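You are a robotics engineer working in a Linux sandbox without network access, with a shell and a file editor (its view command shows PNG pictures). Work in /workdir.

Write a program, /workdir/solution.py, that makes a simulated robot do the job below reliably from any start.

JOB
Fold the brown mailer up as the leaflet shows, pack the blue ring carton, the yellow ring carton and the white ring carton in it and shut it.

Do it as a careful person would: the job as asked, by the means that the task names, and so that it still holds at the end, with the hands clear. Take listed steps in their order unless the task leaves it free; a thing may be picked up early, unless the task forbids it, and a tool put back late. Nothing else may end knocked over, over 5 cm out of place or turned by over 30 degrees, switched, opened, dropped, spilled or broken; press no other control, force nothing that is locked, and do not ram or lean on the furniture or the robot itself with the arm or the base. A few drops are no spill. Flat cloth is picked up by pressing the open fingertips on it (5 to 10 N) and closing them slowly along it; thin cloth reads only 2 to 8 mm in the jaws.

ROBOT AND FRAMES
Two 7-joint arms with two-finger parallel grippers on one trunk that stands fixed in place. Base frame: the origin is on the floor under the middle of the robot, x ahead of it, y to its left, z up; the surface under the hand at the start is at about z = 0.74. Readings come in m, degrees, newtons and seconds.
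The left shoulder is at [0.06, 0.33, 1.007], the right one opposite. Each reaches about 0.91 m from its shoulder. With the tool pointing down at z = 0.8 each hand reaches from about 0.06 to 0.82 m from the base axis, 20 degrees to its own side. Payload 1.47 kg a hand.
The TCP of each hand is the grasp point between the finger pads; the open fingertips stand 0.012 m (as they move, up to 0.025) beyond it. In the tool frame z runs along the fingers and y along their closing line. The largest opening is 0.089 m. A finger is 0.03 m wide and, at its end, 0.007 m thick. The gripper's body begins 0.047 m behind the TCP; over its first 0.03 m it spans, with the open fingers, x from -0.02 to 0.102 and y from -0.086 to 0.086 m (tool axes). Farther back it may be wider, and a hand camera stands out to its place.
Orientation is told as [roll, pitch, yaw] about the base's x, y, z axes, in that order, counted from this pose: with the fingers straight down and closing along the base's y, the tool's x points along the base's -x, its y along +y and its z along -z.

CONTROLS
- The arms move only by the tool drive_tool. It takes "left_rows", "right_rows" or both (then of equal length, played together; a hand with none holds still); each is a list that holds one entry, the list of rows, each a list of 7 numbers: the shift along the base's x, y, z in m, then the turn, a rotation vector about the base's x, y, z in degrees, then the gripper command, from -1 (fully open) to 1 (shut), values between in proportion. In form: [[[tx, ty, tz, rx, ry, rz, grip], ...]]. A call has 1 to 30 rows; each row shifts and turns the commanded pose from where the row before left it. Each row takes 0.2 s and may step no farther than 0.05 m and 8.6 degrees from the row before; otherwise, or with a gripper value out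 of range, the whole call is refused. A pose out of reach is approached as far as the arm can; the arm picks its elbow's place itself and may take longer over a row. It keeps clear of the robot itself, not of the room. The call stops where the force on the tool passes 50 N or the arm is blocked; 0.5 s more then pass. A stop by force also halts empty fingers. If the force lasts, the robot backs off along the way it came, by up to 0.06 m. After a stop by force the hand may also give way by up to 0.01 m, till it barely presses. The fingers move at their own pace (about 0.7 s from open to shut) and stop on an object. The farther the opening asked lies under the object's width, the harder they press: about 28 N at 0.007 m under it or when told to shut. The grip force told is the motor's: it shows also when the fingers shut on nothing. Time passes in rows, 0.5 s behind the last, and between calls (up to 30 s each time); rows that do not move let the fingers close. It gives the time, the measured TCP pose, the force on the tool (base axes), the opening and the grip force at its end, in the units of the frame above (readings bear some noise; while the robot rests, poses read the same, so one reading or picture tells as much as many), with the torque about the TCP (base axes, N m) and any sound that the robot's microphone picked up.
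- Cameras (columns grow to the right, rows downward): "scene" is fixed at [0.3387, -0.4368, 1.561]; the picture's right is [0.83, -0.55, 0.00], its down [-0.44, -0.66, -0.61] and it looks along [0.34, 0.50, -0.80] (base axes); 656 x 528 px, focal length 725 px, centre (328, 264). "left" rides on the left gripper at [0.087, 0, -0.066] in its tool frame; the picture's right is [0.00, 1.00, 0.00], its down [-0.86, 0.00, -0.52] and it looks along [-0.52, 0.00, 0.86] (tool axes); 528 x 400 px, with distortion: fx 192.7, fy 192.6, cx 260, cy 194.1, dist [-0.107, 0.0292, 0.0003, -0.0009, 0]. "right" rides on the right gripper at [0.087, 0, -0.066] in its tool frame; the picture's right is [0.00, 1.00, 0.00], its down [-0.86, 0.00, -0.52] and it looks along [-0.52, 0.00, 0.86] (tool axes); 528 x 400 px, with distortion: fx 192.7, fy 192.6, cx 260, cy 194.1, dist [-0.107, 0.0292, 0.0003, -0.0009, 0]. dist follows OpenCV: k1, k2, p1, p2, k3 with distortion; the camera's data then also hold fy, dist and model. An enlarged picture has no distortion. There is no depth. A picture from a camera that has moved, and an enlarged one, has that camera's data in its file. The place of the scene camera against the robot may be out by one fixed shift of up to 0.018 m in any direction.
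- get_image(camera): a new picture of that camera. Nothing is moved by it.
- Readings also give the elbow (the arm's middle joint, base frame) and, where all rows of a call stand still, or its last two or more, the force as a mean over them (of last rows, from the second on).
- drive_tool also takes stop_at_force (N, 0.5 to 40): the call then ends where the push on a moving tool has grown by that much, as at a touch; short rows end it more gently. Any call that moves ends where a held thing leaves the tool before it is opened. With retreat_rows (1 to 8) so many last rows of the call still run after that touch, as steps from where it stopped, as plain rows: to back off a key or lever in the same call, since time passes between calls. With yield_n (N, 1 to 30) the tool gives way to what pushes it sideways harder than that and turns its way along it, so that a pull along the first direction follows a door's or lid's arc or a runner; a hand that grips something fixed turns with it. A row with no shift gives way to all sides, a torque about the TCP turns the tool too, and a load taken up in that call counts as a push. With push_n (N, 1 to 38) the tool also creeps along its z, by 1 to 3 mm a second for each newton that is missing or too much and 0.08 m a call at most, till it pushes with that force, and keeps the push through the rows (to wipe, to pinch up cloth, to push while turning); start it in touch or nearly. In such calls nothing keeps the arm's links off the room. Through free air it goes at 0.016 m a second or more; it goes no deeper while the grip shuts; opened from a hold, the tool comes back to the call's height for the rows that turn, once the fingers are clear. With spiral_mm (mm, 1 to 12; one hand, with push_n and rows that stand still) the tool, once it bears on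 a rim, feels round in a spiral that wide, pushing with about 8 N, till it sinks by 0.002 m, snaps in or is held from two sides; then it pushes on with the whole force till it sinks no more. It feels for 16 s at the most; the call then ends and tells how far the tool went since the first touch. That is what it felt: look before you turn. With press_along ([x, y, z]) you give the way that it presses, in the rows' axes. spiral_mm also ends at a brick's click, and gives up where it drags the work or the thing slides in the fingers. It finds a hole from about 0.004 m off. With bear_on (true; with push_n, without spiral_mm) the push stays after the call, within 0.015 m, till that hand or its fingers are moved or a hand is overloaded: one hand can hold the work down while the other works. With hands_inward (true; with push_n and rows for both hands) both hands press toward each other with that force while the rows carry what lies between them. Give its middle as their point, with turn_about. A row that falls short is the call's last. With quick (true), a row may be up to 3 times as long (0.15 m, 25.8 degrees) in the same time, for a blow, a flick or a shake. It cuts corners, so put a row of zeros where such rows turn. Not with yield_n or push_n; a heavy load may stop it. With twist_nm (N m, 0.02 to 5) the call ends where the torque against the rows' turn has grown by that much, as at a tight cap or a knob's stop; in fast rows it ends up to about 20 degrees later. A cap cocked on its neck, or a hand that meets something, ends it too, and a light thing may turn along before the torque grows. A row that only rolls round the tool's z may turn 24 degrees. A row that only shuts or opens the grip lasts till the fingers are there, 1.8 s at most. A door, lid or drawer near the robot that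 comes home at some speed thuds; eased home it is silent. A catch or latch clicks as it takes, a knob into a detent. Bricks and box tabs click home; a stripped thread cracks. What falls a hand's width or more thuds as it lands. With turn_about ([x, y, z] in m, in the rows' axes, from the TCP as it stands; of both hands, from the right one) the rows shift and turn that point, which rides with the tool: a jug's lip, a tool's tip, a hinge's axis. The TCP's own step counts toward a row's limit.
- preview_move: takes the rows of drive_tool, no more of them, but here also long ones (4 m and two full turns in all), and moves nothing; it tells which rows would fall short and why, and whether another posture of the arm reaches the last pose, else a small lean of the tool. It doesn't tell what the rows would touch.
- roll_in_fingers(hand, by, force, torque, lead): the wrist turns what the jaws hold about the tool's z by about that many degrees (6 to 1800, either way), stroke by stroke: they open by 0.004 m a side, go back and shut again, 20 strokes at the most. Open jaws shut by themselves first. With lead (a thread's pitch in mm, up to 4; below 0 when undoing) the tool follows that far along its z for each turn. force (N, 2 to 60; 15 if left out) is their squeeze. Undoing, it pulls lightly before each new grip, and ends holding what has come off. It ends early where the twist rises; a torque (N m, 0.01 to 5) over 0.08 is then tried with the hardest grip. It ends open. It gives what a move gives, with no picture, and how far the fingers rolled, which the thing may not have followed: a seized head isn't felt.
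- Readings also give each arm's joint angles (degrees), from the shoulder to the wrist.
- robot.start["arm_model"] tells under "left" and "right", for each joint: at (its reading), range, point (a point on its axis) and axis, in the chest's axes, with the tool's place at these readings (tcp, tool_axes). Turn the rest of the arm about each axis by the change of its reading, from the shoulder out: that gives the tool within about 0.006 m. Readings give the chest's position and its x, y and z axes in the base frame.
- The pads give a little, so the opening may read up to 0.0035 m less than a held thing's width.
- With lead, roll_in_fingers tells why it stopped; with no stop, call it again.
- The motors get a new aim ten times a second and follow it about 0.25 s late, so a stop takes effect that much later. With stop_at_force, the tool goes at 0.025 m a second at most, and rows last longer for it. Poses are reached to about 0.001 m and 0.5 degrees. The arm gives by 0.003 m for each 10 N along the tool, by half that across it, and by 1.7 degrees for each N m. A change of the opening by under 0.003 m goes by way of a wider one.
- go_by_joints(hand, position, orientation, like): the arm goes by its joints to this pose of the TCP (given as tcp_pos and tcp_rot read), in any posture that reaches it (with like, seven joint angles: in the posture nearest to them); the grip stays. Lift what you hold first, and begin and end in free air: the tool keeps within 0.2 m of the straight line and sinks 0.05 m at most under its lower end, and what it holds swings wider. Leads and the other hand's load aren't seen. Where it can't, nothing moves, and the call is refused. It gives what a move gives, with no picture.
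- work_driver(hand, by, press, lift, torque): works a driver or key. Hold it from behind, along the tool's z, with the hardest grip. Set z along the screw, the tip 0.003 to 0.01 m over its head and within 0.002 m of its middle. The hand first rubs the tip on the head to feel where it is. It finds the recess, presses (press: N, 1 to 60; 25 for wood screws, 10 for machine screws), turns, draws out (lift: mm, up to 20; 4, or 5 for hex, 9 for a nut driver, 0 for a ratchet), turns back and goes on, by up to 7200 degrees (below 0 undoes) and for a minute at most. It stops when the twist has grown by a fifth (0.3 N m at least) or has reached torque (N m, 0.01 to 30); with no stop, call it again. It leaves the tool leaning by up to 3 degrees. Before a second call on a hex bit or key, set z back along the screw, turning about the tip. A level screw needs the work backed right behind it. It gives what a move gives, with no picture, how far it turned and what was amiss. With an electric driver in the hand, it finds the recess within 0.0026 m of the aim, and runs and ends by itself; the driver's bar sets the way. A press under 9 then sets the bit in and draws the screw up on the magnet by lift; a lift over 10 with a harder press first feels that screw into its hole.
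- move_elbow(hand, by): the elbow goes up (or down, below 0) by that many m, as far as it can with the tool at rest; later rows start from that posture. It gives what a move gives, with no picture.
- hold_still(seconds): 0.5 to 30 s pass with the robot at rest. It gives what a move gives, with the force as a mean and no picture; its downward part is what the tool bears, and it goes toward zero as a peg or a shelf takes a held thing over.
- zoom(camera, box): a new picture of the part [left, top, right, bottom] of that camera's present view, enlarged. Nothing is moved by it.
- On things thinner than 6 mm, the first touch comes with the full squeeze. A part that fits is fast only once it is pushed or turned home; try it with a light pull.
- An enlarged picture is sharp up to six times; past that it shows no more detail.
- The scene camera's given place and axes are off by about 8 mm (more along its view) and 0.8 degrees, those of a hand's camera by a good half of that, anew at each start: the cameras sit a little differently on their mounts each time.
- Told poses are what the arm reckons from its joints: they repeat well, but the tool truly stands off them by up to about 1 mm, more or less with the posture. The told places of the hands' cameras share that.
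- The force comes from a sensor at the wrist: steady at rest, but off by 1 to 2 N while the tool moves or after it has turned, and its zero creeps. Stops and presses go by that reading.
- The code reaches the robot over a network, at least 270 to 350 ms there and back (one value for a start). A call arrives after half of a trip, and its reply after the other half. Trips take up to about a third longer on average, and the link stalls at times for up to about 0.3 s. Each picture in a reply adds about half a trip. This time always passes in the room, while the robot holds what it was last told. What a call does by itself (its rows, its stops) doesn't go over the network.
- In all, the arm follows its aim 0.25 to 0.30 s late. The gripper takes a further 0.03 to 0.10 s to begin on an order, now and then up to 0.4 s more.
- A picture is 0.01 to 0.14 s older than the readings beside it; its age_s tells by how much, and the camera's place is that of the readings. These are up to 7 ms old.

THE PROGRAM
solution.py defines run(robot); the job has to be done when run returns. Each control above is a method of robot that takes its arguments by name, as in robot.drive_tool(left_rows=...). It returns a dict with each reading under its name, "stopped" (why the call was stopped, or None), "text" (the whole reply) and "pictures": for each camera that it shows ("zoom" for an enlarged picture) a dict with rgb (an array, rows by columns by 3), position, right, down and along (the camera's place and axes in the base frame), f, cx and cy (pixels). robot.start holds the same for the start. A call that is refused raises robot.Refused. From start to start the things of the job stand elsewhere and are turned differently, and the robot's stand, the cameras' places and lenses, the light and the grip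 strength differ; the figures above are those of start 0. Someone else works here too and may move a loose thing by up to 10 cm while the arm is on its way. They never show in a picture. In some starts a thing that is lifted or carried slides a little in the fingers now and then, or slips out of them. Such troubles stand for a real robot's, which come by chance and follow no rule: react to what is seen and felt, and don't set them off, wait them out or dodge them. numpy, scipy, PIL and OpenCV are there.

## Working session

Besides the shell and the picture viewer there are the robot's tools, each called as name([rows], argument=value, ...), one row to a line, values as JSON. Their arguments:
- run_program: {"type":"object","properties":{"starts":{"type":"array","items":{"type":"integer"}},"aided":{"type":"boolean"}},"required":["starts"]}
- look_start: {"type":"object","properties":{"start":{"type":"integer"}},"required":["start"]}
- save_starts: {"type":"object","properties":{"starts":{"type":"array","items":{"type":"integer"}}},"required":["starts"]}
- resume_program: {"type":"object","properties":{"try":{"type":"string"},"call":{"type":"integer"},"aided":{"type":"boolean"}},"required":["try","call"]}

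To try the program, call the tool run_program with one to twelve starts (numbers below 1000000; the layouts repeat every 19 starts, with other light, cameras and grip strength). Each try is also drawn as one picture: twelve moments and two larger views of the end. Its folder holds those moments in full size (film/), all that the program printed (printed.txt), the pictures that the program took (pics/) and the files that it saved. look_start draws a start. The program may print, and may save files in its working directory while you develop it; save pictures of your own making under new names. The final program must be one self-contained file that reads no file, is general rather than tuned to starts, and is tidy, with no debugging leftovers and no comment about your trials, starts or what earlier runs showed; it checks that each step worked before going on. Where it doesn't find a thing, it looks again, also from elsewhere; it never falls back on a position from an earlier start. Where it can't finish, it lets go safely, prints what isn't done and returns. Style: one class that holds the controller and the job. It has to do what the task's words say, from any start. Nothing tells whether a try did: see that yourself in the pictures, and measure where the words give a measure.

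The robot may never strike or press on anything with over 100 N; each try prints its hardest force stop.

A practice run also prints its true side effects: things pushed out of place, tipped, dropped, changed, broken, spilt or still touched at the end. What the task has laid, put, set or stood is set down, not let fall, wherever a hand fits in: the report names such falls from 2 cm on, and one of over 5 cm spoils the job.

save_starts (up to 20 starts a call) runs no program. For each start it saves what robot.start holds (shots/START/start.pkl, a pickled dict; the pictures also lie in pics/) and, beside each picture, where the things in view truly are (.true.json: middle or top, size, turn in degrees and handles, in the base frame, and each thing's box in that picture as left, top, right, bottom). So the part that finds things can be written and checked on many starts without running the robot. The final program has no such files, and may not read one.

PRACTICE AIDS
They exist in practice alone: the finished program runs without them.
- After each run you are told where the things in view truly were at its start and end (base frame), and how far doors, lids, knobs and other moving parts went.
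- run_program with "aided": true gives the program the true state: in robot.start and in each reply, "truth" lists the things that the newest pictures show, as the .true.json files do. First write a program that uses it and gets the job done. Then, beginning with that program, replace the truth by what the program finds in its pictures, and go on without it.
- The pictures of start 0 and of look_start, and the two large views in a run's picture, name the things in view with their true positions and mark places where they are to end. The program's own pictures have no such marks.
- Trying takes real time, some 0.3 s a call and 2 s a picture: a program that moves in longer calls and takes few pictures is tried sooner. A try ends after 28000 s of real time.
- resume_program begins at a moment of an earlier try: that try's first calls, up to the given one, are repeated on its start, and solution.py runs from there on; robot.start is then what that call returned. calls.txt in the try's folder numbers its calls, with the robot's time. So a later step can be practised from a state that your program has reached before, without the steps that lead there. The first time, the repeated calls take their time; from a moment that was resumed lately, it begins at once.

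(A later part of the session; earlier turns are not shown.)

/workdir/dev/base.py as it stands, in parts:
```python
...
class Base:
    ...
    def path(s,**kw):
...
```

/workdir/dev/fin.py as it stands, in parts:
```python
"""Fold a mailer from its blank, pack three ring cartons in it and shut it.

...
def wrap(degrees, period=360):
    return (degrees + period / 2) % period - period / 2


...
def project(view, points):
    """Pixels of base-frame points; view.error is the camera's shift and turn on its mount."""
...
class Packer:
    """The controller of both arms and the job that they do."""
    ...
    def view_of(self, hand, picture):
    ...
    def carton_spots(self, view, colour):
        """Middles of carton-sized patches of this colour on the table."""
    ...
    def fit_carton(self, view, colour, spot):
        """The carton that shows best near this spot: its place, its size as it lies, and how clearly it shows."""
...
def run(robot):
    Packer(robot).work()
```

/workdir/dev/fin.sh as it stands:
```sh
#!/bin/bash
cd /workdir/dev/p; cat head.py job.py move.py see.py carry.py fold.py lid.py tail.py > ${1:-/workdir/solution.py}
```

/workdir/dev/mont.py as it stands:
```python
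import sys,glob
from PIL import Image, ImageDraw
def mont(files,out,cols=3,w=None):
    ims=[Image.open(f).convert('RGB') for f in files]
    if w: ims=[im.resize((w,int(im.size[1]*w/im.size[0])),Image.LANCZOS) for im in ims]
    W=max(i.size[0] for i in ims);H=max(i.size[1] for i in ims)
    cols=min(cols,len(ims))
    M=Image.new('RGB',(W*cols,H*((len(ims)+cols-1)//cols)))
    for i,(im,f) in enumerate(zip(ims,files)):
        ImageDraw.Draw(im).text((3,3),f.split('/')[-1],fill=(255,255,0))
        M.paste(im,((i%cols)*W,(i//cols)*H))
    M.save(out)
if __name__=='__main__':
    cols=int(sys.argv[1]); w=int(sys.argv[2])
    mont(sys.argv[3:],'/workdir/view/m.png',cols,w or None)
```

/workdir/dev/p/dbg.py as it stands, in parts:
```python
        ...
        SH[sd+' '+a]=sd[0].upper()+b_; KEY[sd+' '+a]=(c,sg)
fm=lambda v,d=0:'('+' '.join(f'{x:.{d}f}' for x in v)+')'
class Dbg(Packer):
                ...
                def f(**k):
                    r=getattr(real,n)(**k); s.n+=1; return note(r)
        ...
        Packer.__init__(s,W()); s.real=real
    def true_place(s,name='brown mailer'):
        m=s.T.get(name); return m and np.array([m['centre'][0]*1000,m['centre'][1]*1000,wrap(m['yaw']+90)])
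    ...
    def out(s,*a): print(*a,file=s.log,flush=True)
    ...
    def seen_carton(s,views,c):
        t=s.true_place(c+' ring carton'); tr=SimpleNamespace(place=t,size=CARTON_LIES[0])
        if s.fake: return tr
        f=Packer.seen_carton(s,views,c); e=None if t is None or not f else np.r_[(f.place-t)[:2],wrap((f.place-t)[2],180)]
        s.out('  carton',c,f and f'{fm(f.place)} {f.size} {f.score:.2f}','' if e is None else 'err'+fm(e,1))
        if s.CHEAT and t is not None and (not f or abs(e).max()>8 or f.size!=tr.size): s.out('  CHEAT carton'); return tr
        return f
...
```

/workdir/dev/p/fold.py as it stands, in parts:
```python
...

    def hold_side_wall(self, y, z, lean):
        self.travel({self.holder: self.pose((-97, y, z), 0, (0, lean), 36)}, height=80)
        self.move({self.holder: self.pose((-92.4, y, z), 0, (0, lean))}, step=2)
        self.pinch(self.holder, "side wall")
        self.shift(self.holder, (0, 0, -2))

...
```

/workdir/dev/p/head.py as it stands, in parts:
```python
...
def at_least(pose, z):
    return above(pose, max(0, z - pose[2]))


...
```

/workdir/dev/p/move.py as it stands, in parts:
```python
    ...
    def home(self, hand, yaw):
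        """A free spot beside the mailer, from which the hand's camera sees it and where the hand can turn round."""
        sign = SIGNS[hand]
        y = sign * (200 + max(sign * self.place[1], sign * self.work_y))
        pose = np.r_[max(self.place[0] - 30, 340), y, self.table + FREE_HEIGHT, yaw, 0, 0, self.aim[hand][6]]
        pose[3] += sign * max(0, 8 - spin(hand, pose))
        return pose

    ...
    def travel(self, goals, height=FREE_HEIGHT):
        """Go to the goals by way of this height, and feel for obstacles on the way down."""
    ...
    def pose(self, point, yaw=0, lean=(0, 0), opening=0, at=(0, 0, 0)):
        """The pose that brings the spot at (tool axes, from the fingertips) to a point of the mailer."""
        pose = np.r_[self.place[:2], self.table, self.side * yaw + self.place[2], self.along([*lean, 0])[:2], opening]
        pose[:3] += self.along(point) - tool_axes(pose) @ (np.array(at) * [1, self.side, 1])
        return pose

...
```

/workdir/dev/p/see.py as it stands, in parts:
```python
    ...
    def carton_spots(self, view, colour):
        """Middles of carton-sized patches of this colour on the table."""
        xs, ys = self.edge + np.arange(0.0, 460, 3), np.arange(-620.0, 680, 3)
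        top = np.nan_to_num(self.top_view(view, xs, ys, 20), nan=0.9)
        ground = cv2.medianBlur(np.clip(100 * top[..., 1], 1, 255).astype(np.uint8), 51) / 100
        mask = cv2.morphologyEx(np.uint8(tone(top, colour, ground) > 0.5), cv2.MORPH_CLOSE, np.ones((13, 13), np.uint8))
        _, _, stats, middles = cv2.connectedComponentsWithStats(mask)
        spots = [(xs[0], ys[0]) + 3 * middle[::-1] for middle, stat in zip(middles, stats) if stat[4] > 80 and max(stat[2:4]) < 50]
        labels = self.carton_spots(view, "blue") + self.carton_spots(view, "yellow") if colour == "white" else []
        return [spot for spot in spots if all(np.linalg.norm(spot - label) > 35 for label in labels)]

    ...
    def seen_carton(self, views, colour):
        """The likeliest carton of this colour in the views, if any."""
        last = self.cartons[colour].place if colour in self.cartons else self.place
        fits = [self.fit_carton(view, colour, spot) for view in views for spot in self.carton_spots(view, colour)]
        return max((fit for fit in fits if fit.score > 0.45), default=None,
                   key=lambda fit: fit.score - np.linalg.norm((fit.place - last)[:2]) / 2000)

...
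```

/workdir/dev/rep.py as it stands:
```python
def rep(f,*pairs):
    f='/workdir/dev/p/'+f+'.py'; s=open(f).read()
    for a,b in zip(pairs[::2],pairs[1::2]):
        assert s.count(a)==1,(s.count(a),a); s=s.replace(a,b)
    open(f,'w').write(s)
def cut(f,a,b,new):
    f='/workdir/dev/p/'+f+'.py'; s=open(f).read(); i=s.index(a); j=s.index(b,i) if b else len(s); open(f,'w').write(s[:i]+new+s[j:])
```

```bash
cd /workdir/dev; cat > lk.py <<'E'
"""load saved looks"""
import sys,pickle,glob,subprocess; sys.path.insert(0,'/workdir/dev')
subprocess.run(['/workdir/dev/fin.sh','/workdir/dev/fin.py'])
from fin import *
from PIL import Image
def load(f):
    d=pickle.load(open(f,'rb')); s=Packer.__new__(Packer); s.__dict__.update(d['state']); s.reading=d['reading']; s.carrier=None
    s.place=None if s.place is None else np.array(s.place); s.aim={h:np.array(v) for h,v in s.aim.items()}; s.camera_error={h:np.array(v) for h,v in s.camera_error.items()}
    s.cartons={c:SimpleNamespace(place=np.array(p),size=z) for c,(p,z) in s.cartons.items()}
    V=[]
    for h,p in d['pics'].items():
        p['rgb']=cv2.imdecode(p['rgb'],1); v=s.view_of(h,p); v.raw=p['rgb']; V.append(v)
    s.T=d['T']; s.where=d['where']; s.name=f.split('runs/')[-1].replace('_start','_').replace('/look','/')[:-4]
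    return s,V
def tp(s,n):
    m=s.T.get(n if n=='brown mailer' else n+' ring carton'); return m and np.array([m['centre'][0]*1000,m['centre'][1]*1000,wrap(m['yaw']+90)])
def F(run,n,call): return f'/workdir/runs/{run:03d}_start{n}/look{call:03d}.pkl'
def sheet(ims,cols=4,out='/workdir/view/m.png'):
    ims=list(ims); ims+=[ims[0]*0]*(-len(ims)%cols); Image.fromarray(np.vstack([np.hstack(ims[i:i+cols]) for i in range(0,len(ims),cols)])).save(out)
def crop(v,pt,r=90,size=300,tag='',im=None):
    u=project(v,np.array(pt,float)); k=size/2/r; im=cv2.warpAffine(v.raw if im is None else im,np.float32([[k,0,size/2-k*u[0]],[0,k,size/2-k*u[1]]]),(size,size),flags=cv2.INTER_CUBIC); cv2.putText(im,tag,(3,14),0,.45,(255,255,0)); return im
fm=lambda v,d=0:'('+' '.join(f'{x:.{d}f}' for x in v)+')'
E
python - <<'E'
from lk import *
I=[]
for n,c,col in [(1,37,'yellow'),(7,265,'yellow'),(7,297,'white'),(9,297,'blue'),(9,335,'yellow'),(10,38,'yellow'),(13,23,'blue'),(13,450,'white'),(15,312,'blue'),(8,338,'yellow')]:
    s,V=load(F(35,n,c)); t=tp(s,col); I.append(crop(V[0],[*t[:2],768],tag=s.name))
    print(s.name,col,fm(t),[fm(x) for x in s.carton_spots(V[0],col)],(lambda f:(fm(f.place),f.size,round(f.score,2)))(s.fit_carton(V[0],col,t[:2])))
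sheet(I,5)
E
```

```text
035_1/037 yellow (298 506 90) [] ('(300 505 87)', (38, 60, 28), np.float32(0.52))
035_7/265 yellow (500 575 -90) ['(502 549)'] ('(503 575 -92)', (38, 60, 28), np.float32(0.57))
035_7/297 white (521 87 1) ['(594 440)', '(740 555)', '(853 425)'] ('(523 86 2)', (38, 60, 28), np.float32(0.66))
035_9/297 blue (497 202 19) [] ('(483 224 57)', (38, 60, 28), np.float32(-0.67))
035_9/335 yellow (449 471 90) ['(450 444)'] ('(449 469 -90)', (38, 60, 28), np.float32(0.64))
035_10/038 yellow (499 561 -90) ['(498 536)'] ('(499 560 -91)', (38, 60, 28), np.float32(0.62))
035_13/023 blue (499 380 90) [] ('(498 380 -90)', (38, 60, 28), np.float32(0.53))
035_13/450 white (513 0 -177) ['(548 -2)', '(567 362)', '(639 140)', '(721 378)'] ('(516 1 3)', (38, 60, 28), np.float32(0.72))
035_15/312 blue (498 396 -90) [] ('(498 396 -90)', (38, 60, 28), np.float32(0.54))
035_8/338 yellow (549 479 90) ['(550 454)'] ('(550 479 -90)', (38, 60, 28), np.float32(0.63))
```

View /workdir/view/m.png

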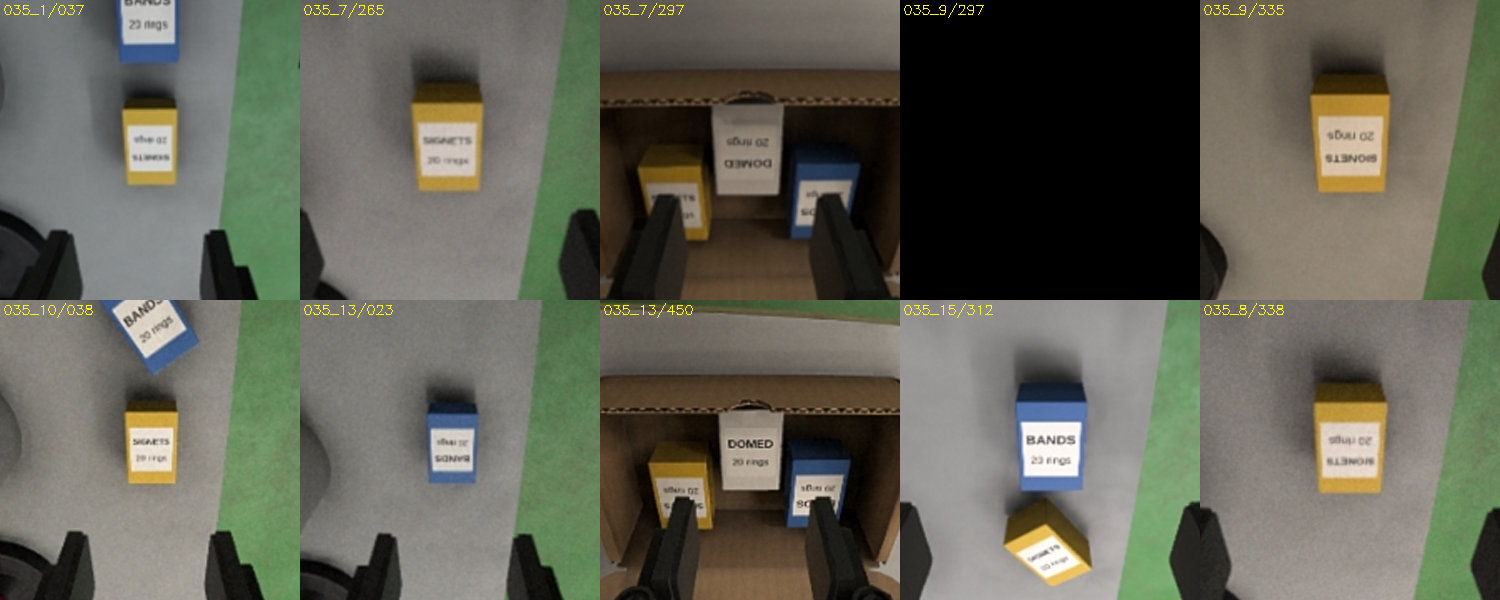

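```bash
cd /workdir/dev; export OMP_NUM_THREADS=1 OPENBLAS_NUM_THREADS=1
python - <<'E'
from rep import *
rep('see',"np.ones((13, 13), np.uint8))","np.ones((17, 17), np.uint8))",
'''        last = self.cartons[colour].place if colour in self.cartons else self.place
        fits = [self.fit_carton(view, colour, spot) for view in views for spot in self.carton_spots(view, colour)]
''','''        known = [self.cartons[colour].place[:2]] if colour in self.cartons else []
        fits = [self.fit_carton(view, colour, spot) for view in views for spot in self.carton_spots(view, colour) + known]
''',"np.linalg.norm((fit.place - last)[:2])","np.linalg.norm(fit.place[:2] - [*known, self.place[:2]][0])")
E
cat > ct.py <<'E'
from lk import *
import re
for d in sorted(glob.glob('/workdir/runs/'+sys.argv[1]+'_start*')):
    o=[]; call=0
    for l in open(d+'/log.txt'):
        if l[0].isdigit(): call=int(l.split()[0]); w=l.split()[1]
        elif l.startswith('  carton') and not w.startswith('surv'):
            col=l.split()[1]
            try: s,V=load(f'{d}/look{call+1:03d}.pkl')
            except FileNotFoundError: continue
            t=tp(s,col); f=s.seen_carton(V,col)
            e=f and np.r_[(f.place-t)[:2],wrap((f.place-t)[2],180)]
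            bad=[s.fit_carton(V[0],col,p).score for p in s.carton_spots(V[0],col) if np.linalg.norm(p-t[:2])>35]
            o.append(col[0]+(f'{f.score:.2f}'[1:]+(f'@{call+1}'+fm(e)+str(f.size[0]) if abs(e).max()>3 or f.size[0]!=38 else '') if f else f'@{call+1}NONE')+(f'/{max(bad):.2f}' if bad and max(bad)>.3 else ''))
    print(d[-2:],*o)
E
python ct.py 035
```

```text
t1 b.67 b.55 y.75 y.52@37(2 -1 -3)38
10 b.64 b.69 y.80 y.62 w.79 w.83 b.54 b.70 y.66 y.56@381(4 1 1)38 w.79 w.56
11 b.57 b.59 y.72 y.72 w.72 w.84 b.59 b.73 y.71 y.54@276(2 3 2)38 w.76 w.60@296(3 1 1)38/0.34
13 b.64 b.53 y.70 y.72 b.54 b.73@413(3 4 2)38 y.53 y.55 w.78 w.72
14 b.68 b.54 y.75 y.47@37(2 -1 -3)38
15 b.63 b.62 b.62 b.62 b.51 y.69 y.73 w.83 w.86 b.54 b.71 y@331NONE y.62 w.77@351(2 3 0)38 w.72
16 b.64 b.59 y.79 y.72 w.82/0.36 w.85
t4 b.67 b.62 y.81 y.79
t6 b.58 b.61 y.50 y.53@37(3 -2 -4)38 w.67 w.76
t7 y.71 y.56 w.80 w.80 b.54 b.69@257(5 3 -0)38 y.57 y.50@277(4 2 0)38 w.81 w.68
t8 b.52 b.52 y.65 y.64 w.85 w.80 w.85 w.87 b.51 b.68 y.63 y.50 w.77 w.61@370(3 -0 0)38
t9 b.58 b.53 y.81 y.56 w.81 w.83 b.58 b@297NONE b.65 b.66 b.68@327(3 2 -0)38 y.64 y.50 w.79 w.58
```

```bash
cd /workdir/runs; grep -A42 '== pack the blue' 035_start9/log.txt | cut -c1-170 | grep -v -E 'let_go|fold'; grep -A22 '== clear the white' 035_start8/log.txt | cut -c1-170 | grep -v let_go
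```

```text
== pack the blue carton 276
277 pick+6:travel t594 L(-201 -26 155)f(0 0 0)w29.7 M(0 0 1)-0/0 
279 pick+6:travel t599 L(-370 -23 155)f(-1 0 0) 
280 pick+6:travel t602 L(-369 -23 102)f(0 0 0) 
  carton blue (449 381 -91) (38, 60, 28) 0.58 err(0.2 -0.1 -0.8)
282 pick+12:travel t605 L(-370 -23 76)f(0 0 0)w64.0 
283 pick+12:travel t608 L(-370 -23 13)f(0 0 0)w64.0 
284 pick+13:grip t610 L(-370 -23 12)f(0 0 0)w38.1 
285 pack+12 t616 L(-159 8 86)f(2 -1 0)w30.5 b(497 202 754 19 0)  <in row 26 (left hand): the held thing left the tool; the commanded pose is now the>
TROUBLE stopped in row 26 (left hand): the held thing left the tool; the commanded pose is now the measured one
290 inspect+2:travel t622 L(-204 -25 156)f(1 0 0)w30.5 R(198 -33 155)f(0 0 0)w30.5 
  fit (478.4 -1.2 1.0) q1.00 err(-0.6 -0.2 0.0)
293 pick+6:travel t624 L(-201 -26 154)f(1 0 0)w30.5 M(0 1 1)-0/0 
295 pick+6:travel t629 L(-371 -23 155)f(0 0 0) 
296 pick+6:travel t632 L(-371 -23 102)f(0 0 0) 
  carton blue None 
  CHEAT carton
298 pick+6:travel t635 L(-202 -26 155)f(0 0 0) 
300 pick+6:travel t638 L(-200 11 155)f(1 0 0) 
301 pick+6:travel t642 L(-199 11 103)f(0 1 0) 
  carton blue (497 201 19) (38, 60, 28) 0.65 err(-0.1 -0.5 0.2)
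303 pick+12:travel t644 L(-199 10 75)f(0 0 0)w64.0 
304 pick+12:travel t647 L(-198 11 13)f(0 0 0)w64.0 
305 pick+13:grip t649 L(-198 10 13)f(0 0 0)w38.1 
306 pack+12 t652 L(-199 11 88)f(0 0 0)w29.7 b(481 192 754 10 0)  <in row 8 (left hand): the held thing left the tool; the commanded pose is now the >
TROUBLE stopped in row 8 (left hand): the held thing left the tool; the commanded pose is now the measured one
311 inspect+2:travel t657 L(-202 -26 155)f(0 0 0)w29.7 R(199 -33 155)f(0 0 0)w30.5 
  fit (478.4 -1.2 1.0) q1.00 err(-0.6 -0.2 0.0)
314 pick+6:travel t660 L(-199 11 155)f(0 0 0) 
315 pick+6:travel t663 L(-198 10 101)f(0 0 0) 
  carton blue (482 192 10) (38, 60, 28) 0.66 err(0.7 -0.4 0.0)
317 pick+12:travel t665 L(-190 -5 75)f(0 0 0)w64.0 
318 pick+12:travel t668 L(-191 -5 12)f(0 0 0)w64.0 
319 pick+13:grip t670 L(-191 -5 12)f(0 0 0)w38.1 
320 pack+12 t674 L(-48 8 86)f(0 0 -1)w38.1 b(497 47 829 2 0) 
  fit (478.1 -0.9 1.1) q0.97 err(-0.9 0.1 0.1)
323 pack+14:travel t676 L(-47 8 87)f(0 0 -1)w38.1 M(0 1 1)-0/0 
== clear the white carton out of the way 38
39 pick+6:travel t94 R(-175 -101 155)f(0 0 0) 
41 pick+6:travel t99 R(-246 -81 155)f(0 0 0) 
42 pick+6:travel t102 R(-245 -80 102)f(0 0 0) 
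  carton white (580 -288 55) (38, 60, 28) 0.85 err(-0.2 -0.7 0.0)
44 pick+12:travel t104 R(-245 -80 75)f(0 0 0)w63.9 
45 pick+12:travel t107 R(-245 -79 13)f(0 0 0)w63.9 w(533 -322 754 236 0) 
46 pick+13:grip t109 R(-245 -79 13)f(0 0 0)w30.0 
47 pick+15:grip t110 R(-245 -79 13)f(0 0 0)w63.9 
TROUBLE the fingers don't hold the carton by its sides
52 inspect+2:travel t116 L(171 175 155)f(0 0 0)w45.3 R(-176 -100 155)f(0 0 0)w63.9 
55 inspect+2:travel t123 L(172 175 154)f(0 0 0)w45.3 R(-176 -101 155)f(0 -1 0)w63.9 
  fit (675.7 -36.4 141.7) q0.98 err(0.7 -0.4 -0.3)
58 pick+6:travel t125 R(-175 -101 154)f(0 -1 0)w63.9 
60 pick+6:travel t130 R(-245 -80 154)f(0 0 0) 
61 pick+6:travel t133 R(-244 -79 102)f(0 0 0) 
  carton white (534 -323 56) (38, 60, 28) 0.80 err(0.8 -1.1 -0.2)
63 pick+6:travel t137 R(-301 -65 155)f(0 0 0) 
64 pick+6:travel t140 R(-301 -66 102)f(0 0 0) 
  carton white (534 -323 56) (38, 60, 28) 0.85 err(0.6 -1.3 -0.2)
```

```bash
cd /workdir/runs; for n in 10 13; do grep -A64 '== raise and roll the left' 035_start$n/log.txt | cut -c1-170 | grep -v -E 'let_go|fold' | awk '/TROUBLE|== raise and roll the right/{exit} /=|\[|</{print}' | sed 's/_side_wall//'; done; for n in 4 6 7 8 9 10 11 13 14 15; do echo -n "$n: "; grep -o -E '^[0-9]+ [a-z_+0-9:]+ |\[[a-z, ]+\]' 035_start$n/log.txt | grep -B1 '\[' | grep -v '^--' | tr -d '\n'; echo; done
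```

```text
== raise and roll the left side wall 155
156 hold_front_wall+1:travel t354 R(54 -65 74)f(0 0 -1)w49.9 M(-1 0 1)0/0 B=67 
158 hold_front_wall+2 t358 R(54 -57 25)f(0 -1 2)w2.9 M(1 1 1)-1/0 F=90 
165 lift+5 t381 R(58 -56 29)f(0 0 0)w2.9 M(3 1 9)-1/4 F=89 Ro=4 
166 lift+6 t383 L(-250 -3 8)f(-2 0 0)w59.5 M(4 2 8)-1/4 Lo=1 
167 lift+7 t387 L(-140 -4 84)f(-1 1 0)w60.0 R(54 -56 23)f(1 0 2)w3.2 M(2 2 1)-1/0 F=90 Lfe=89 Lbe=86 Lo=82 Lt=8 Li=6 Ro=1 
168 make_first+5 t389 L(-251 -4 120)f(0 0 0)w60.0 B=68 Lfe=85 Lt=2 Li=1 
169 square_walls+3:travel t391 L(-99 6 120)f(0 0 0)w30.1 Lbe=81 Lo=38 
171 square_walls+4 t397 L(-93 6 31)f(0 -1 0)w3.2 M(1 2 1)-1/0 Lfe=88 Lbe=88 Lo=35 
173 square_walls+6:press t406 L(-92 3 4)f(0 -1 13)w3.5 M(2 3 1)-2/0 B=92 Lo=19 
174 square_walls+6:press t408 L(-92 4 2)f(-1 -3 20)w3.2 Lo=7 
176 square_walls+8:travel t411 L(-92 4 2)f(-1 -3 20)w3.5 R(11 -2 70)f(0 0 0)w8.0 Lo=6 
177 square_walls+8:travel t415 L(-92 4 2)f(0 -1 19)w3.5 R(10 -2 7)f(0 0 0)w8.0 M(2 4 2)-2/0 Lo=4 
180 square_walls+11 t421 L(-92 4 6)f(1 2 0)w3.5 R(9 0 5)f(1 -3 24)w7.7 F=69 B=88 Lo=15 
188 square_walls+18 t442 R(93 2 18)f(1 0 0)w9.1 Rfe=87 Rbe=87 
191 square_walls+20:pinch t448 R(92 3 3)f(3 -2 20)w2.9 M(0 5 2)0/0 Lbe=90 Rfe=90 Rbe=90 
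192 make_first+7:grip t450 L(-93 3 6)f(0 0 0)w9.9 R(92 3 3)f(3 -2 20)w2.9 Lfe=86 Lbe=86 
195 make_first+9 t462 L(-141 -3 86)f(-1 0 3)w62.7 R(92 3 3)f(2 -2 18)w2.9 M(0 5 1)0/0 Lfe=85 Lo=65 Lt=12 Li=10 
196 roll+3 t465 L(-82 -3 60)f(-1 -1 7)w66.9 R(92 3 3)f(2 -1 19)w2.9 Lbe=89 Lo=80 Lt=17 Li=13 
197 roll+4 t470 L(-100 -1 23)f(-16 -7 21)w78.7 R(93 3 3)f(2 0 17)w2.9 M(1 6 1)-1/0 Lbe=85 Lo=51 Lt=38 Li=52 
198 roll+5:grip t471 L(-102 -1 22)f(-16 -6 21)w78.7 R(93 3 3)f(3 -1 19)w2.9 Lo=49 Lt=40 
199 roll+8 t474 L(-99 -1 24)f(-11 -1 15)w77.6 R(93 3 3)f(3 -1 19)w2.9 M(2 6 1)-1/0 Lo=52 Lt=38 Li=51 
201 roll+8 t479 L(-98 0 24)f(-9 1 14)w77.1 R(94 3 3)f(4 -2 20)w2.9 Lo=53 
202 roll+8 t482 L(-98 1 24)f(-9 3 13)w77.1 R(94 3 3)f(4 -2 19)w2.9 Lt=36 
== raise and roll the left side wall 313
316 hold_front_wall+2 t535 R(55 -56 25)f(0 0 0)w2.7 M(3 0 2)1/0 F=90 
323 lift+5 t552 R(58 -57 29)f(0 0 1)w2.7 M(3 0 13)1/7 Ro=7 
325 lift+7 t558 L(-140 -3 84)f(-1 0 0)w60.0 R(56 -56 25)f(0 -1 5)w2.7 M(4 1 2)-0/0 Lfe=89 Lbe=86 Lo=82 Lt=7 Li=6 Ro=1 
326 make_first+5 t560 L(-251 -3 120)f(0 0 0)w60.0 M(3 1 1)-0/0 Lfe=85 Lo=38 Lt=1 Li=1 
327 square_walls+3:travel t562 L(-98 7 120)f(0 1 0)w29.9 Lbe=81 
329 square_walls+4 t568 L(-92 7 31)f(0 0 0)w3.2 M(2 1 2)1/0 Lfe=88 Lbe=88 Lo=34 
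331 square_walls+6:press t578 L(-90 5 13)f(-1 -5 29)w3.2 M(3 1 1)-0/0 F=92 B=86 Lfe=91 Lbe=91 
332 square_walls+6:press t579 L(-90 5 12)f(1 0 24)w3.2 B=87 
338 square_walls+11 t594 L(-91 4 11)f(2 3 -1)w3.2 R(11 0 5)f(1 -4 27)w6.8 M(2 1 1)-0/0 Lfe=89 Lbe=89 
339 square_walls+15:shift t595 L(-92 3 12)f(2 3 -4)w3.2 R(11 0 5)f(1 -5 28)w6.8 M(2 0 1)-0/0 F=92 
340 square_walls+15:shift t596 L(-92 3 13)f(2 2 -4)w3.2 R(11 0 5)f(0 -5 28)w6.8 M(2 0 1)1/0 F=90 B=85 
349 square_walls+18 t620 R(92 2 17)f(0 0 0)w10.0 Rfe=90 Rbe=90 
350 square_walls+19:press t623 R(91 3 3)f(0 -2 18)w10.4 M(2 2 5)-0/2 Ro=2 
352 square_walls+20:pinch t631 R(90 3 4)f(-1 0 20)w4.1 M(3 2 5)-0/2 Rfe=96 Rbe=96 
353 make_first+7:grip t633 L(-90 5 22)f(0 0 0)w10.0 R(90 3 3)f(-2 0 19)w4.1 M(3 2 2)-0/0 Lfe=87 Lbe=87 Ro=1 
356 make_first+9 t645 L(-140 -3 84)f(-1 1 0)w59.7 R(90 3 3)f(-1 -1 18)w4.1 Lfe=89 Lbe=89 Lo=85 Lt=4 Li=4 
357 roll+3 t648 L(-83 -3 57)f(-1 1 2)w60.4 R(90 3 3)f(-2 -1 19)w4.1 M(3 2 1)-0/0 Lfe=90 Lbe=90 Lo=90 Lt=70 Li=12 
358 roll+4 t653 L(-86 -3 17)f(6 0 6)w18.4 R(90 3 3)f(-1 -1 19)w4.1 Lo=89 Lt=81 Li=86 
359 roll+5:grip t655 L(-87 -3 18)f(5 0 7)w17.7 R(90 3 3)f(-2 0 18)w4.1 Lt=79 Li=90 
360 roll+8 t657 L(-91 -3 18)f(3 2 2)w9.2 R(90 3 3)f(-2 0 18)w4.1 Lo=90 Lt=72 Li=108 
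361 roll+12:grip t660 L(-92 -3 17)f(1 -1 0)w12.4 R(90 3 3)f(-1 -1 19)w4.1 M(3 2 2)-0/0 Lt=74 Li=106 
362 roll+13 t662 L(-91 27 25)f(3 -2 1)w10.0 R(90 3 3)f(-1 0 19)w4.1 M(3 3 1)-0/0 Lt=80 Li=100  [click, click]
363 roll+14:press t665 L(-90 28 15)f(3 0 17)w10.0 R(90 3 3)f(-2 1 18)w4.1 Lt=85 Li=95 
364 roll+14:press t666 L(-91 28 14)f(2 -3 22)w10.0 R(90 3 3)f(-2 1 18)w4.1 Lt=87 Li=93 
366 roll+16 t671 L(-92 -3 24)f(0 0 0)w30.4 R(90 3 3)f(-2 0 19)w4.1 M(2 2 2)-0/0 Lt=86 
4: 189 roll_side_wall+13 [click, click]
6: 225 roll_side_wall+13 [click, click]
7: 192 roll_side_wall+13 [click, click]231 roll_side_wall+13 [click, click]
8: 236 roll_side_wall+13 [click, click]304 roll_side_wall+13 [click, click]
9: 213 roll_side_wall+13 [click, click]266 roll_side_wall+13 [click, click]
10: 268 roll_side_wall+14:press [click, click]334 roll_side_wall+13 [click, click]
11: 203 roll_side_wall+13 [click, click]230 roll_side_wall+13 [click, click]
13: 362 roll_side_wall+13 [click, click]387 roll_side_wall+13 [click, click]
14: 189 roll_side_wall+13 [click, click]
15: 271 roll_side_wall+13 [click, click]297 roll_side_wall+13 [click, click]
```

```bash
cd /workdir/runs; sed -n '/^178 /,/^195 /p' 035_start10/log.txt | cut -c1-150| sed 's/_side_wall//; s/square_walls/sq/'; echo; grep -E 'square_walls\+(4|6|11|15|19|20)|make_first_side_wall\+[789]' 035_start7/log.txt | cut -c1-150| sed 's/_side_wall//; s/square_walls/sq/'; echo; for n in 4 6 8 9 11 14 15; do grep -E 'square_walls\+(6|11)' 035_start$n/log.txt | sed -E 's/^[0-9]+ [^ ]+ t[0-9]+ //; s/R\([^)]*\)f\([^)]*\)w[0-9.]+ //' | tr '\n' '|'; echo; done;  grep 'fit' 035_start10/log.txt | sed -n 5,10p; ls 035_start10/pics | grep scene
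```

```text
178 sq+9:press t418 L(-92 4 2)f(1 0 18)w3.5 R(9 0 5)f(0 -2 20)w7.7 M(2 4 1)-2/0 
179 sq+9:press t419 L(-92 4 2)f(1 0 18)w3.5 R(9 0 5)f(1 -3 23)w7.7 
180 sq+11 t421 L(-92 4 6)f(1 2 0)w3.5 R(9 0 5)f(1 -3 24)w7.7 F=69 B=88 Lo=15 
181 sq+16:let_go t423 R(8 1 6)f(1 0 1)w6.7 M(1 3 1)-1/0 
182 sq+16:let_go t425 R(8 1 6)f(0 1 2)w29.6 
183 sq+16:let_go t426 R(8 1 86)f(0 0 -1)w29.6 M(0 4 1)-1/0 Lfe=89 Lbe=89 
184 sq+17:travel t429 R(198 -42 155)f(0 0 0)w29.6 
186 sq+17:travel t437 R(97 2 80)f(0 -1 -1)w29.6 M(1 5 2)0/0 
187 sq+17:travel t441 R(97 2 18)f(0 1 0)w29.6 M(1 5 1)0/0 
188 sq+18 t442 R(93 2 18)f(1 0 0)w9.1 Rfe=87 Rbe=87 
189 sq+19:press t445 R(92 2 3)f(2 -3 15)w9.1 M(1 5 2)0/0 
190 sq+19:press t447 R(92 2 3)f(2 -2 18)w9.1 
191 sq+20:pinch t448 R(92 3 3)f(3 -2 20)w2.9 M(0 5 2)0/0 Lbe=90 Rfe=90 Rbe=90 
192 make_first+7:grip t450 L(-93 3 6)f(0 0 0)w9.9 R(92 3 3)f(3 -2 20)w2.9 Lfe=86 Lbe=86 
193 make_first+8:travel t453 L(-258 -4 110)f(0 1 0)w60.0 R(92 3 3)f(4 -2 21)w2.9 
194 make_first+8:travel t458 L(-258 -4 15)f(0 0 0)w60.0 R(92 3 3)f(3 -3 20)w2.9 
195 make_first+9 t462 L(-141 -3 86)f(-1 0 3)w62.7 R(92 3 3)f(2 -2 18)w2.9 M(0 5 1)0/0 Lfe=85 Lo=65 Lt=12 Li=10 

161 sq+4 t362 L(-93 7 31)f(-1 0 2)w3.1 Lfe=90 Lbe=90 Lo=38 
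163 sq+6:press t372 L(-92 3 6)f(-2 -2 22)w3.1 M(0 1 1)-0/0 F=92 B=91 
164 sq+6:press t374 L(-91 3 5)f(-2 -1 24)w3.1 B=92 Lo=31 
170 sq+11 t387 L(-92 2 6)f(0 4 0)w3.1 R(11 0 5)f(2 -3 24)w8.1 F=91 Lo=29 
171 sq+15:shift t388 L(-92 2 8)f(0 3 0)w3.1 R(11 0 5)f(2 -3 23)w8.1 F=89 B=89 
180 sq+19:press t414 R(92 3 3)f(1 -1 14)w10.1 M(0 2 2)-0/1 
181 sq+19:press t416 R(92 3 3)f(3 -3 20)w10.4 M(0 2 3)-0/1 
182 sq+20:pinch t418 R(92 3 3)f(2 -3 20)w3.1 Rfe=92 Rbe=92 
183 make_first+7:grip t419 L(-91 2 11)f(0 0 0)w10.1 R(92 3 3)f(1 -3 20)w3.1 M(0 2 2)-0/0 Lfe=87 Lbe=87 
184 make_first+8:travel t422 L(-258 -3 111)f(0 0 0)w59.9 R(92 3 3)f(1 -2 19)w3.1 
185 make_first+8:travel t426 L(-257 -3 15)f(0 0 0)w59.9 R(92 3 3)f(1 -2 20)w3.1 
186 make_first+9 t430 L(-140 -3 84)f(-1 0 0)w59.9 R(92 4 3)f(1 -2 19)w3.1 Lfe=89 Lbe=89 Lo=86 Lt=4 Li=3 

L(-91 5 6)f(1 1 22)w3.2 M(1 2 1)-1/0 F=92 B=92 Lfe=90 Lbe=90 |L(-91 5 6)f(0 -2 26)w3.2 Lo=33 |L(-92 4 5)f(3 4 0)w3.2 M(1 2 1)0/0 Lo=30 |
L(-90 7 13)f(0 -1 30)w3.2 M(1 1 1)-1/0 F=92 B=85 Lfe=91 Lbe=91 |L(-91 5 9)f(0 3 -2)w3.2 R(10 -3 5)f(1 -3 23) Lfe=90 Lbe=90 |
L(-91 4 8)f(0 -3 20)w3.3 M(1 1 1)-1/0 F=92 B=88 Lfe=90 Lbe=90 |L(-91 3 5)f(0 -2 21)w3.3 B=92 |L(-91 4 9)f(-1 0 0)w3.3 F=88 B=88 |
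L(-90 5 10)f(0 0 26)w3.2 M(1 2 1)-0/0 F=92 B=89 Lfe=92 Lbe=91 |L(-91 4 8)f(1 3 -1)w3.2 R(11 -1 5)f(1 -3 28) Lfe=90 Lbe=90 |
L(-90 6 11)f(1 0 28)w3.1 M(3 1 1)-0/0 F=92 B=86 Lfe=90 Lbe=90 |L(-91 5 8)f(2 3 -1)w3.1 R(11 -1 5)f(0 -3 26) Lfe=89 Lbe=89 |
L(-90 6 11)f(-1 0 27)w3.1 M(1 2 1)-1/0 F=92 B=89 Lfe=91 |L(-91 6 10)f(-1 1 -2)w3.1 F=91 |
L(-92 2 7)f(1 -3 20)w3.1 M(2 2 1)-1/0 B=92 Lo=30 |L(-92 2 6)f(-2 -5 27)w3.1 |L(-92 2 6)f(3 4 -6)w3.1 M(1 2 1)-1/0 |
  fit (520.3 90.3 -0.8) q0.96 err(0.3 -0.7 -0.8)
  fit (519.4 91.9 -0.2) q0.97 err(0.4 -0.1 -0.2)
  fit (527.2 90.5 3.8) q0.98 err(0.2 0.5 -0.2)
  fit (531.2 91.1 3.2) q0.97 err(-0.8 -0.9 0.2)
  fit (536.9 90.2 3.6) q1.00 err(-0.1 -0.8 -0.4)
  fit (528.6 76.6 2.0) q0.14 err(44.6 -2.4 3.0)
000_scene.json
000_scene.png
245_scene.json
245_scene.png
260_scene.json
260_scene.png
333_scene.json
333_scene.png
347_scene.json
347_scene.png
361_scene.json
361_scene.png
```

```bash
cd /workdir/runs; for n in 7 10; do sed -n '/== raise the back/,/== fold the left ears/p' 035_start$n/log.txt | grep -E '=|overbend' | grep -v -E '^==|confirm' | cut -c1-150| sed -E 's/raise_//; s/_wall//; s/ t[0-9]+//'; echo; done | head -64
```

```text
63 back+5:shift L(-24 -119 -6)f(0 -1 4) M(0 -14 46)1/30 F=-3 
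65 back+7:shift L(-24 -119 12)f(0 0 0) M(-1 -3 19)-0/9 F=-1 Lfe=3 
66 back+8:travel L(-15 -23 45)f(0 -1 -1) M(-1 -4 20)-0/9 Rw=1 
68 back+9:press L(-15 -21 11)f(0 1 18) M(0 -2 2)1/1 F=1 B=13 lid=7 Lfe=1 Rw=14 
71 back+10 L(-15 -21 10)f(0 1 21) R(100 7 118)f(1 1 1) M(-1 -2 1)1/0 B=115 Rw=13 
72 back+11 L(-17 -21 10)f(-3 1 22) R(68 51 44)f(0 2 4) M(-3 -1 1)2/0 B=122 lid=-1 Rw=9 
73 back+12:overbend L(-17 -21 10)f(-4 -1 23) R(70 40 37)f(-2 8 11) M(-2 -2 1)1/0 B=135 lid=-19 
74 back+12:overbend L(-16 -21 10)f(-3 -1 23) R(70 39 36)f(0 8 14) B=136 lid=-22 Rbe=-3 
75 back+12:overbend L(-16 -21 10)f(-3 -1 23) R(70 37 35)f(1 8 16) B=139 lid=-27 Rbe=-9 
76 back+12:overbend L(-16 -21 10)f(-3 -1 23) R(70 36 32)f(1 7 19) B=142 lid=-31 Rbe=-16 
77 back+12:overbend L(-16 -21 10)f(-3 -1 22) R(70 34 31)f(3 5 22) B=145 lid=-36 Rbe=-23 
78 back+14 L(-16 -21 10)f(-2 -1 23) R(190 140 60)f(1 0 1) B=80 lid=-13 Lbe=-9 Rbe=-9 
94 front+6 L(-50 18 4)f(0 1 17) R(62 -64 32)f(-1 -4 0) M(0 2 1)1/0 F=95 
95 front+7:overbend L(-50 18 4)f(-1 1 17) R(62 -45 42)f(0 -4 -1) M(0 3 1)2/0 F=113 
96 front+7:overbend L(-50 18 4)f(-1 1 17) R(61 -32 34)f(0 -3 3) F=131 Lfe=0 
97 front+7:overbend L(-50 18 4)f(-1 1 17) R(61 -29 32)f(1 -5 4) F=136 Lfe=-2 Rfe=-2 
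98 front+8 L(-50 18 4)f(0 2 17) R(62 -87 42)f(0 0 0) F=65 
100 front+10:let_go L(-49 19 5)f(0 -1 5) M(0 3 1)1/0 B=79 
110 hold_front+2 L(-55 -57 25)f(1 -1 2)w2.8 M(-1 1 2)-0/0 F=90 B=76 
115 fold_ears+7 R(71 49 24)f(1 -1 0) M(-1 2 1)1/0 B=66 Rbe=156 
116 fold_ears+9 R(170 29 68)f(1 0 0) M(-1 2 2)-0/0 Rbe=81 
119 fold_ears+7 R(75 -35 24)f(1 1 0) M(-1 2 2)-0/0 Rfe=163 
120 fold_ears+9 R(172 -28 74)f(0 0 0) Rfe=85 
122 fold_ears+10:let_go L(-56 -56 27)f(0 0 0)w30.0 M(-2 3 1)-0/0 F=73 
123 fold_ears+10:let_go L(-56 -57 86)f(0 0 0)w30.0 F=72 B=68 

72 back+5:shift L(-25 -119 -6)f(-1 0 4) M(-1 -7 35)1/23 F=-3 
74 back+7:shift L(-25 -120 12)f(0 0 0) M(-1 -2 19)-0/9 F=-1 Lfe=3 
75 back+8:travel L(-15 -23 45)f(0 0 -1) M(0 -2 19)-0/9 Rw=1 
77 back+9:press L(-15 -22 10)f(0 2 17) M(0 0 3)1/2 F=2 B=12 lid=6 Lfe=1 Rw=13 
78 back+9:press L(-15 -22 9)f(-1 0 20) M(-1 0 2)1/0 B=13 Rw=15 
80 back+10 L(-15 -22 9)f(-1 0 19) R(100 8 118)f(-1 1 0) M(-1 0 1)1/0 B=115 Rw=12 
81 back+11 L(-17 -21 9)f(-3 1 22) R(68 52 45)f(-1 2 3) M(-3 0 1)2/0 B=121 lid=0 Rw=9 
82 back+12:overbend L(-16 -22 9)f(-3 -1 21) R(70 41 37)f(-1 8 9) M(-2 0 1)1/0 B=134 lid=-18 
83 back+12:overbend L(-16 -22 9)f(-3 -1 21) R(70 40 37)f(-1 8 12) B=136 lid=-20 Rbe=-2 
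84 back+12:overbend L(-16 -22 9)f(-3 -1 21) R(70 38 35)f(-1 8 14) B=139 lid=-25 Rbe=-8 
85 back+12:overbend L(-16 -22 9)f(-3 -1 21) R(70 36 33)f(1 7 18) B=142 lid=-30 Rbe=-15 
86 back+12:overbend L(-16 -22 9)f(-3 -1 21) R(70 35 31)f(2 5 21) M(-2 -1 1)1/0 B=145 lid=-34 Rbe=-22 
87 back+14 L(-16 -22 9)f(-2 -1 20) R(191 140 61)f(-1 0 0) B=80 lid=-12 Lbe=-8 Rbe=-8 
103 front+6 L(-50 18 3)f(-1 1 16) R(61 -63 33)f(0 -5 2) M(1 4 1)1/0 F=93 
104 front+7:overbend L(-49 18 2)f(0 2 15) R(62 -45 42)f(0 -4 -1) M(2 9 1)4/0 F=104 B=78 
105 front+7:overbend L(-50 18 2)f(0 2 14) R(61 -30 36)f(0 -3 3) F=122 
106 front+7:overbend L(-50 18 2)f(0 2 14) R(60 -27 33)f(0 -2 5) F=128 
107 front+8 L(-50 18 2)f(-1 2 14) R(62 -87 41)f(0 0 0) F=67 
120 hold_front+2 L(-55 -58 25)f(1 -1 3)w2.9 M(0 1 1)0/0 F=89 B=75 
125 fold_ears+7 R(72 49 24)f(1 -1 0) M(-1 2 1)0/0 B=66 Rbe=155 
126 fold_ears+9 R(170 29 69)f(0 0 1) Rbe=80 
129 fold_ears+7 R(76 -35 24)f(1 2 0) M(-1 1 2)0/0 Rfe=162 
130 fold_ears+9 R(173 -27 74)f(0 0 0) M(-1 1 1)0/0 Rfe=84 
132 fold_ears+10:let_go L(-56 -58 24)f(0 0 0)w30.1 M(-1 5 2)-1/0 F=70 
133 fold_ears+10:let_go L(-56 -58 86)f(0 0 0)w30.1 M(-1 5 1)-1/0 F=68 B=68 
```

```bash
cd /workdir/runs; sed -n '/== raise the front/,/TROUBLE/p' 035_start1/log.txt | cut -c1-150 | tail -4; grep -E 'shut_lid\+(8|10|15)' 035_start13/log.txt | cut -c1-150| sed -E 's/ t[0-9]+//'; echo; grep -E 'shut_lid\+(8|10|15)' 035_start15/log.txt | cut -c1-150| sed -E 's/ t[0-9]+//'; grep -B1 TROUBLE 035_start8/log.txt | tail -11 | grep shut | cut -c1-110; for n in 7 8 9 11 15; do grep -E '^  fit' 035_start$n/log.txt | tail -17 | awk '{printf "%d,%d,%d ",substr($2,2),$3,$4}'; echo; done; python ../dev/mont.py 2 600 $(ls 035_start1/pics/*scene.png | sed -n 2p) $(ls 035_start13/film/* | tail -1)
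```

```text
85 raise_front_wall+4:travel t181 L(-50 18 4)f(-2 -1 21) R(120 -135 60)f(1 0 0) 
86 raise_front_wall+4:travel t182 L(-50 18 4)f(-2 -1 21) R(120 -136 40)f(0 0 0) 
87 raise_front_wall+5 t183 L(-50 18 4)f(-2 -1 21) R(119 -135 39)f(0 0 0) 
TROUBLE right hand out of reach, approached as far as the arm can
537 shut_lid+8 L(-10 -29 119)f(0 -2 2)w40.8 M(1 2 1)0/0 tuck=85 y(558 -45 757 4 0) 
538 shut_lid+8 L(-11 -20 113)f(-2 -3 3)w50.0 M(1 3 1)-1/0 lid=48 tuck=95 b(552 47 757 3 0) w(519 -1 757 184 0) 
539 shut_lid+8 L(-11 -14 106)f(-1 -3 3)w60.9 lid=51 tuck=102 
540 shut_lid+8 L(-11 -14 92)f(-2 -3 3)w70.7 lid=59 
541 shut_lid+8 L(-11 -16 77)f(-2 -3 2)w70.4 lid=67 
542 shut_lid+10 L(-10 -16 71)f(-2 -2 8)w68.0 M(1 3 1)-2/0 lid=70 
543 shut_lid+10 L(-10 -23 69)f(-2 1 5)w87.2 M(2 1 1)-1/0 tuck=101 
544 shut_lid+10 L(-10 -25 59)f(-1 0 5)w87.2 F=87 lid=80 tuck=97 
545 shut_lid+10 L(-9 -26 54)f(0 2 5)w67.2 M(3 0 1)-1/0 F=89 lid=88 tuck=92 b(549 46 757 3 0) w(516 -3 757 184 0) 
556 shut_lid+15:shift L(0 -37 58)f(0 0 1) 

449 shut_lid+8 L(-10 -30 118)f(1 -2 2)w40.3 M(2 2 1)-0/0 lid=47 tuck=84 b(553 59 757 182 0) w(520 12 757 182 0) 
450 shut_lid+8 L(-11 -20 112)f(-1 -3 2)w50.7 M(2 3 1)-0/0 tuck=96 y(557 -36 757 182 0) 
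451 shut_lid+8 L(-11 -14 105)f(-1 -4 3)w60.8 M(2 3 1)-1/0 lid=52 tuck=104 
452 shut_lid+8 L(-11 -13 92)f(-1 -3 2)w70.3 M(2 4 1)-1/0 lid=60 b(556 59 757 181 0) 
453 shut_lid+8 L(-11 -17 76)f(-2 -3 2)w70.3 lid=68 tuck=102 
454 shut_lid+10 L(-10 -16 71)f(-1 -2 8)w68.9 lid=70 
455 shut_lid+10 L(-11 -23 69)f(-2 1 6)w87.1 M(2 3 1)-1/0 tuck=100 
456 shut_lid+10 L(-11 -25 58)f(-2 0 4)w86.8 lid=83 tuck=95 
457 shut_lid+10 L(-10 -26 53)f(-1 1 4)w66.4 M(3 1 1)-0/0 F=89 lid=91 tuck=89 b(552 58 757 182 0) 
467 shut_lid+15:shift L(0 -36 58)f(0 0 0) 
453 shut_lid+4:travel t964 L(-29 108 225)f(0 0 0)w29.7 
467 shut_lid+4:travel t991 L(-27 108 225)f(0 0 0)w29.7 
478 shut_lid+3:travel t1007 R(213 99 90)f(0 0 0)w79.5 
490 shut_lid+4:travel t1028 L(-28 107 226)f(0 0 0)w29.7 
526,91,1 530,92,0 534,92,1 537,87,0 539,86,1 539,87,1 538,87,1 539,88,1 539,88,1 539,87,1 539,86,1 539,87,1 540,86,1 542,86,1 544,84,0 546,83,0 546,83,0 
597,7,5 598,6,5 599,6,5 600,7,5 600,9,5 599,9,5 601,9,5 601,9,4 603,8,4 603,8,4 602,8,4 604,8,4 605,8,4 606,9,5 606,9,5 606,9,5 606,9,5 
479,0,1 479,-1,1 478,-2,1 478,0,1 478,-1,1 478,-1,1 478,0,1 478,-1,1 478,-1,1 478,-1,1 478,-1,1 479,-1,1 479,-1,1 481,-1,1 482,-2,0 482,-3,0 482,-4,0 
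468,3,1 473,2,3 477,2,3 480,2,3 481,2,4 481,3,4 481,2,4 482,3,4 480,3,4 481,3,4 482,2,4 482,3,4 482,4,4 483,5,4 486,6,4 486,4,3 486,4,3 
519,19,0 523,18,1 527,20,1 530,21,2 536,17,1 533,16,1 531,16,1 534,16,1 531,15,1 534,16,1 534,16,1 533,16,1 534,14,1 533,14,2 534,12,2 536,10,2 536,10,2 
```

View /workdir/view/m.png

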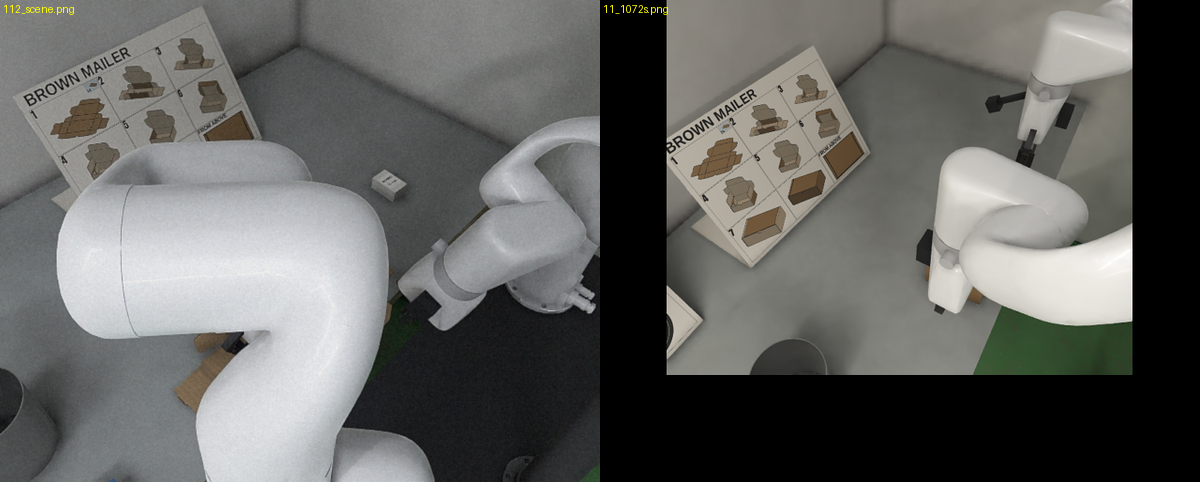

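```bash
cd /workdir/dev; cat <<'E' | ./mk.sh
class Dev(Dbg):
    def main(s):
        s.place=np.array([316.,38,0]); s.work_y=38
        s.travel({'right':s.home('right',-270)})
        first=True
        for yaw,lean in ((-270,(10,-20)),(-270,(10,-10)),(-270,(0,-20)),(-270,(30,-15)),(-270,(45,0)),(-180,(0,-20)),(-180,(0,-10))):
            o=''
            for z in (10,-6,-27):
                ok=None
                for x in (245,230,215,205,195,185):
                    g=s.pose((61,x-316,z),yaw,lean); way=[s.aim['right'],at_least(g,840),g]
                    r=s.real.preview_move(right_rows=[list(map(row_between,way,way[1:]))])
                    bad='short by' in r['text'] or 'falls short' in r['text'] or 'itself' in r['text']
                    if first or (bad and first is False): s.out({k:str(v)[:400] for k,v in r.items()}); first=False if first else None
                    if bad: break
                    ok=x
                o+=f' z{z}:{ok}'
            s.out(yaw,lean,o)
E
```

```text
(no output)
```

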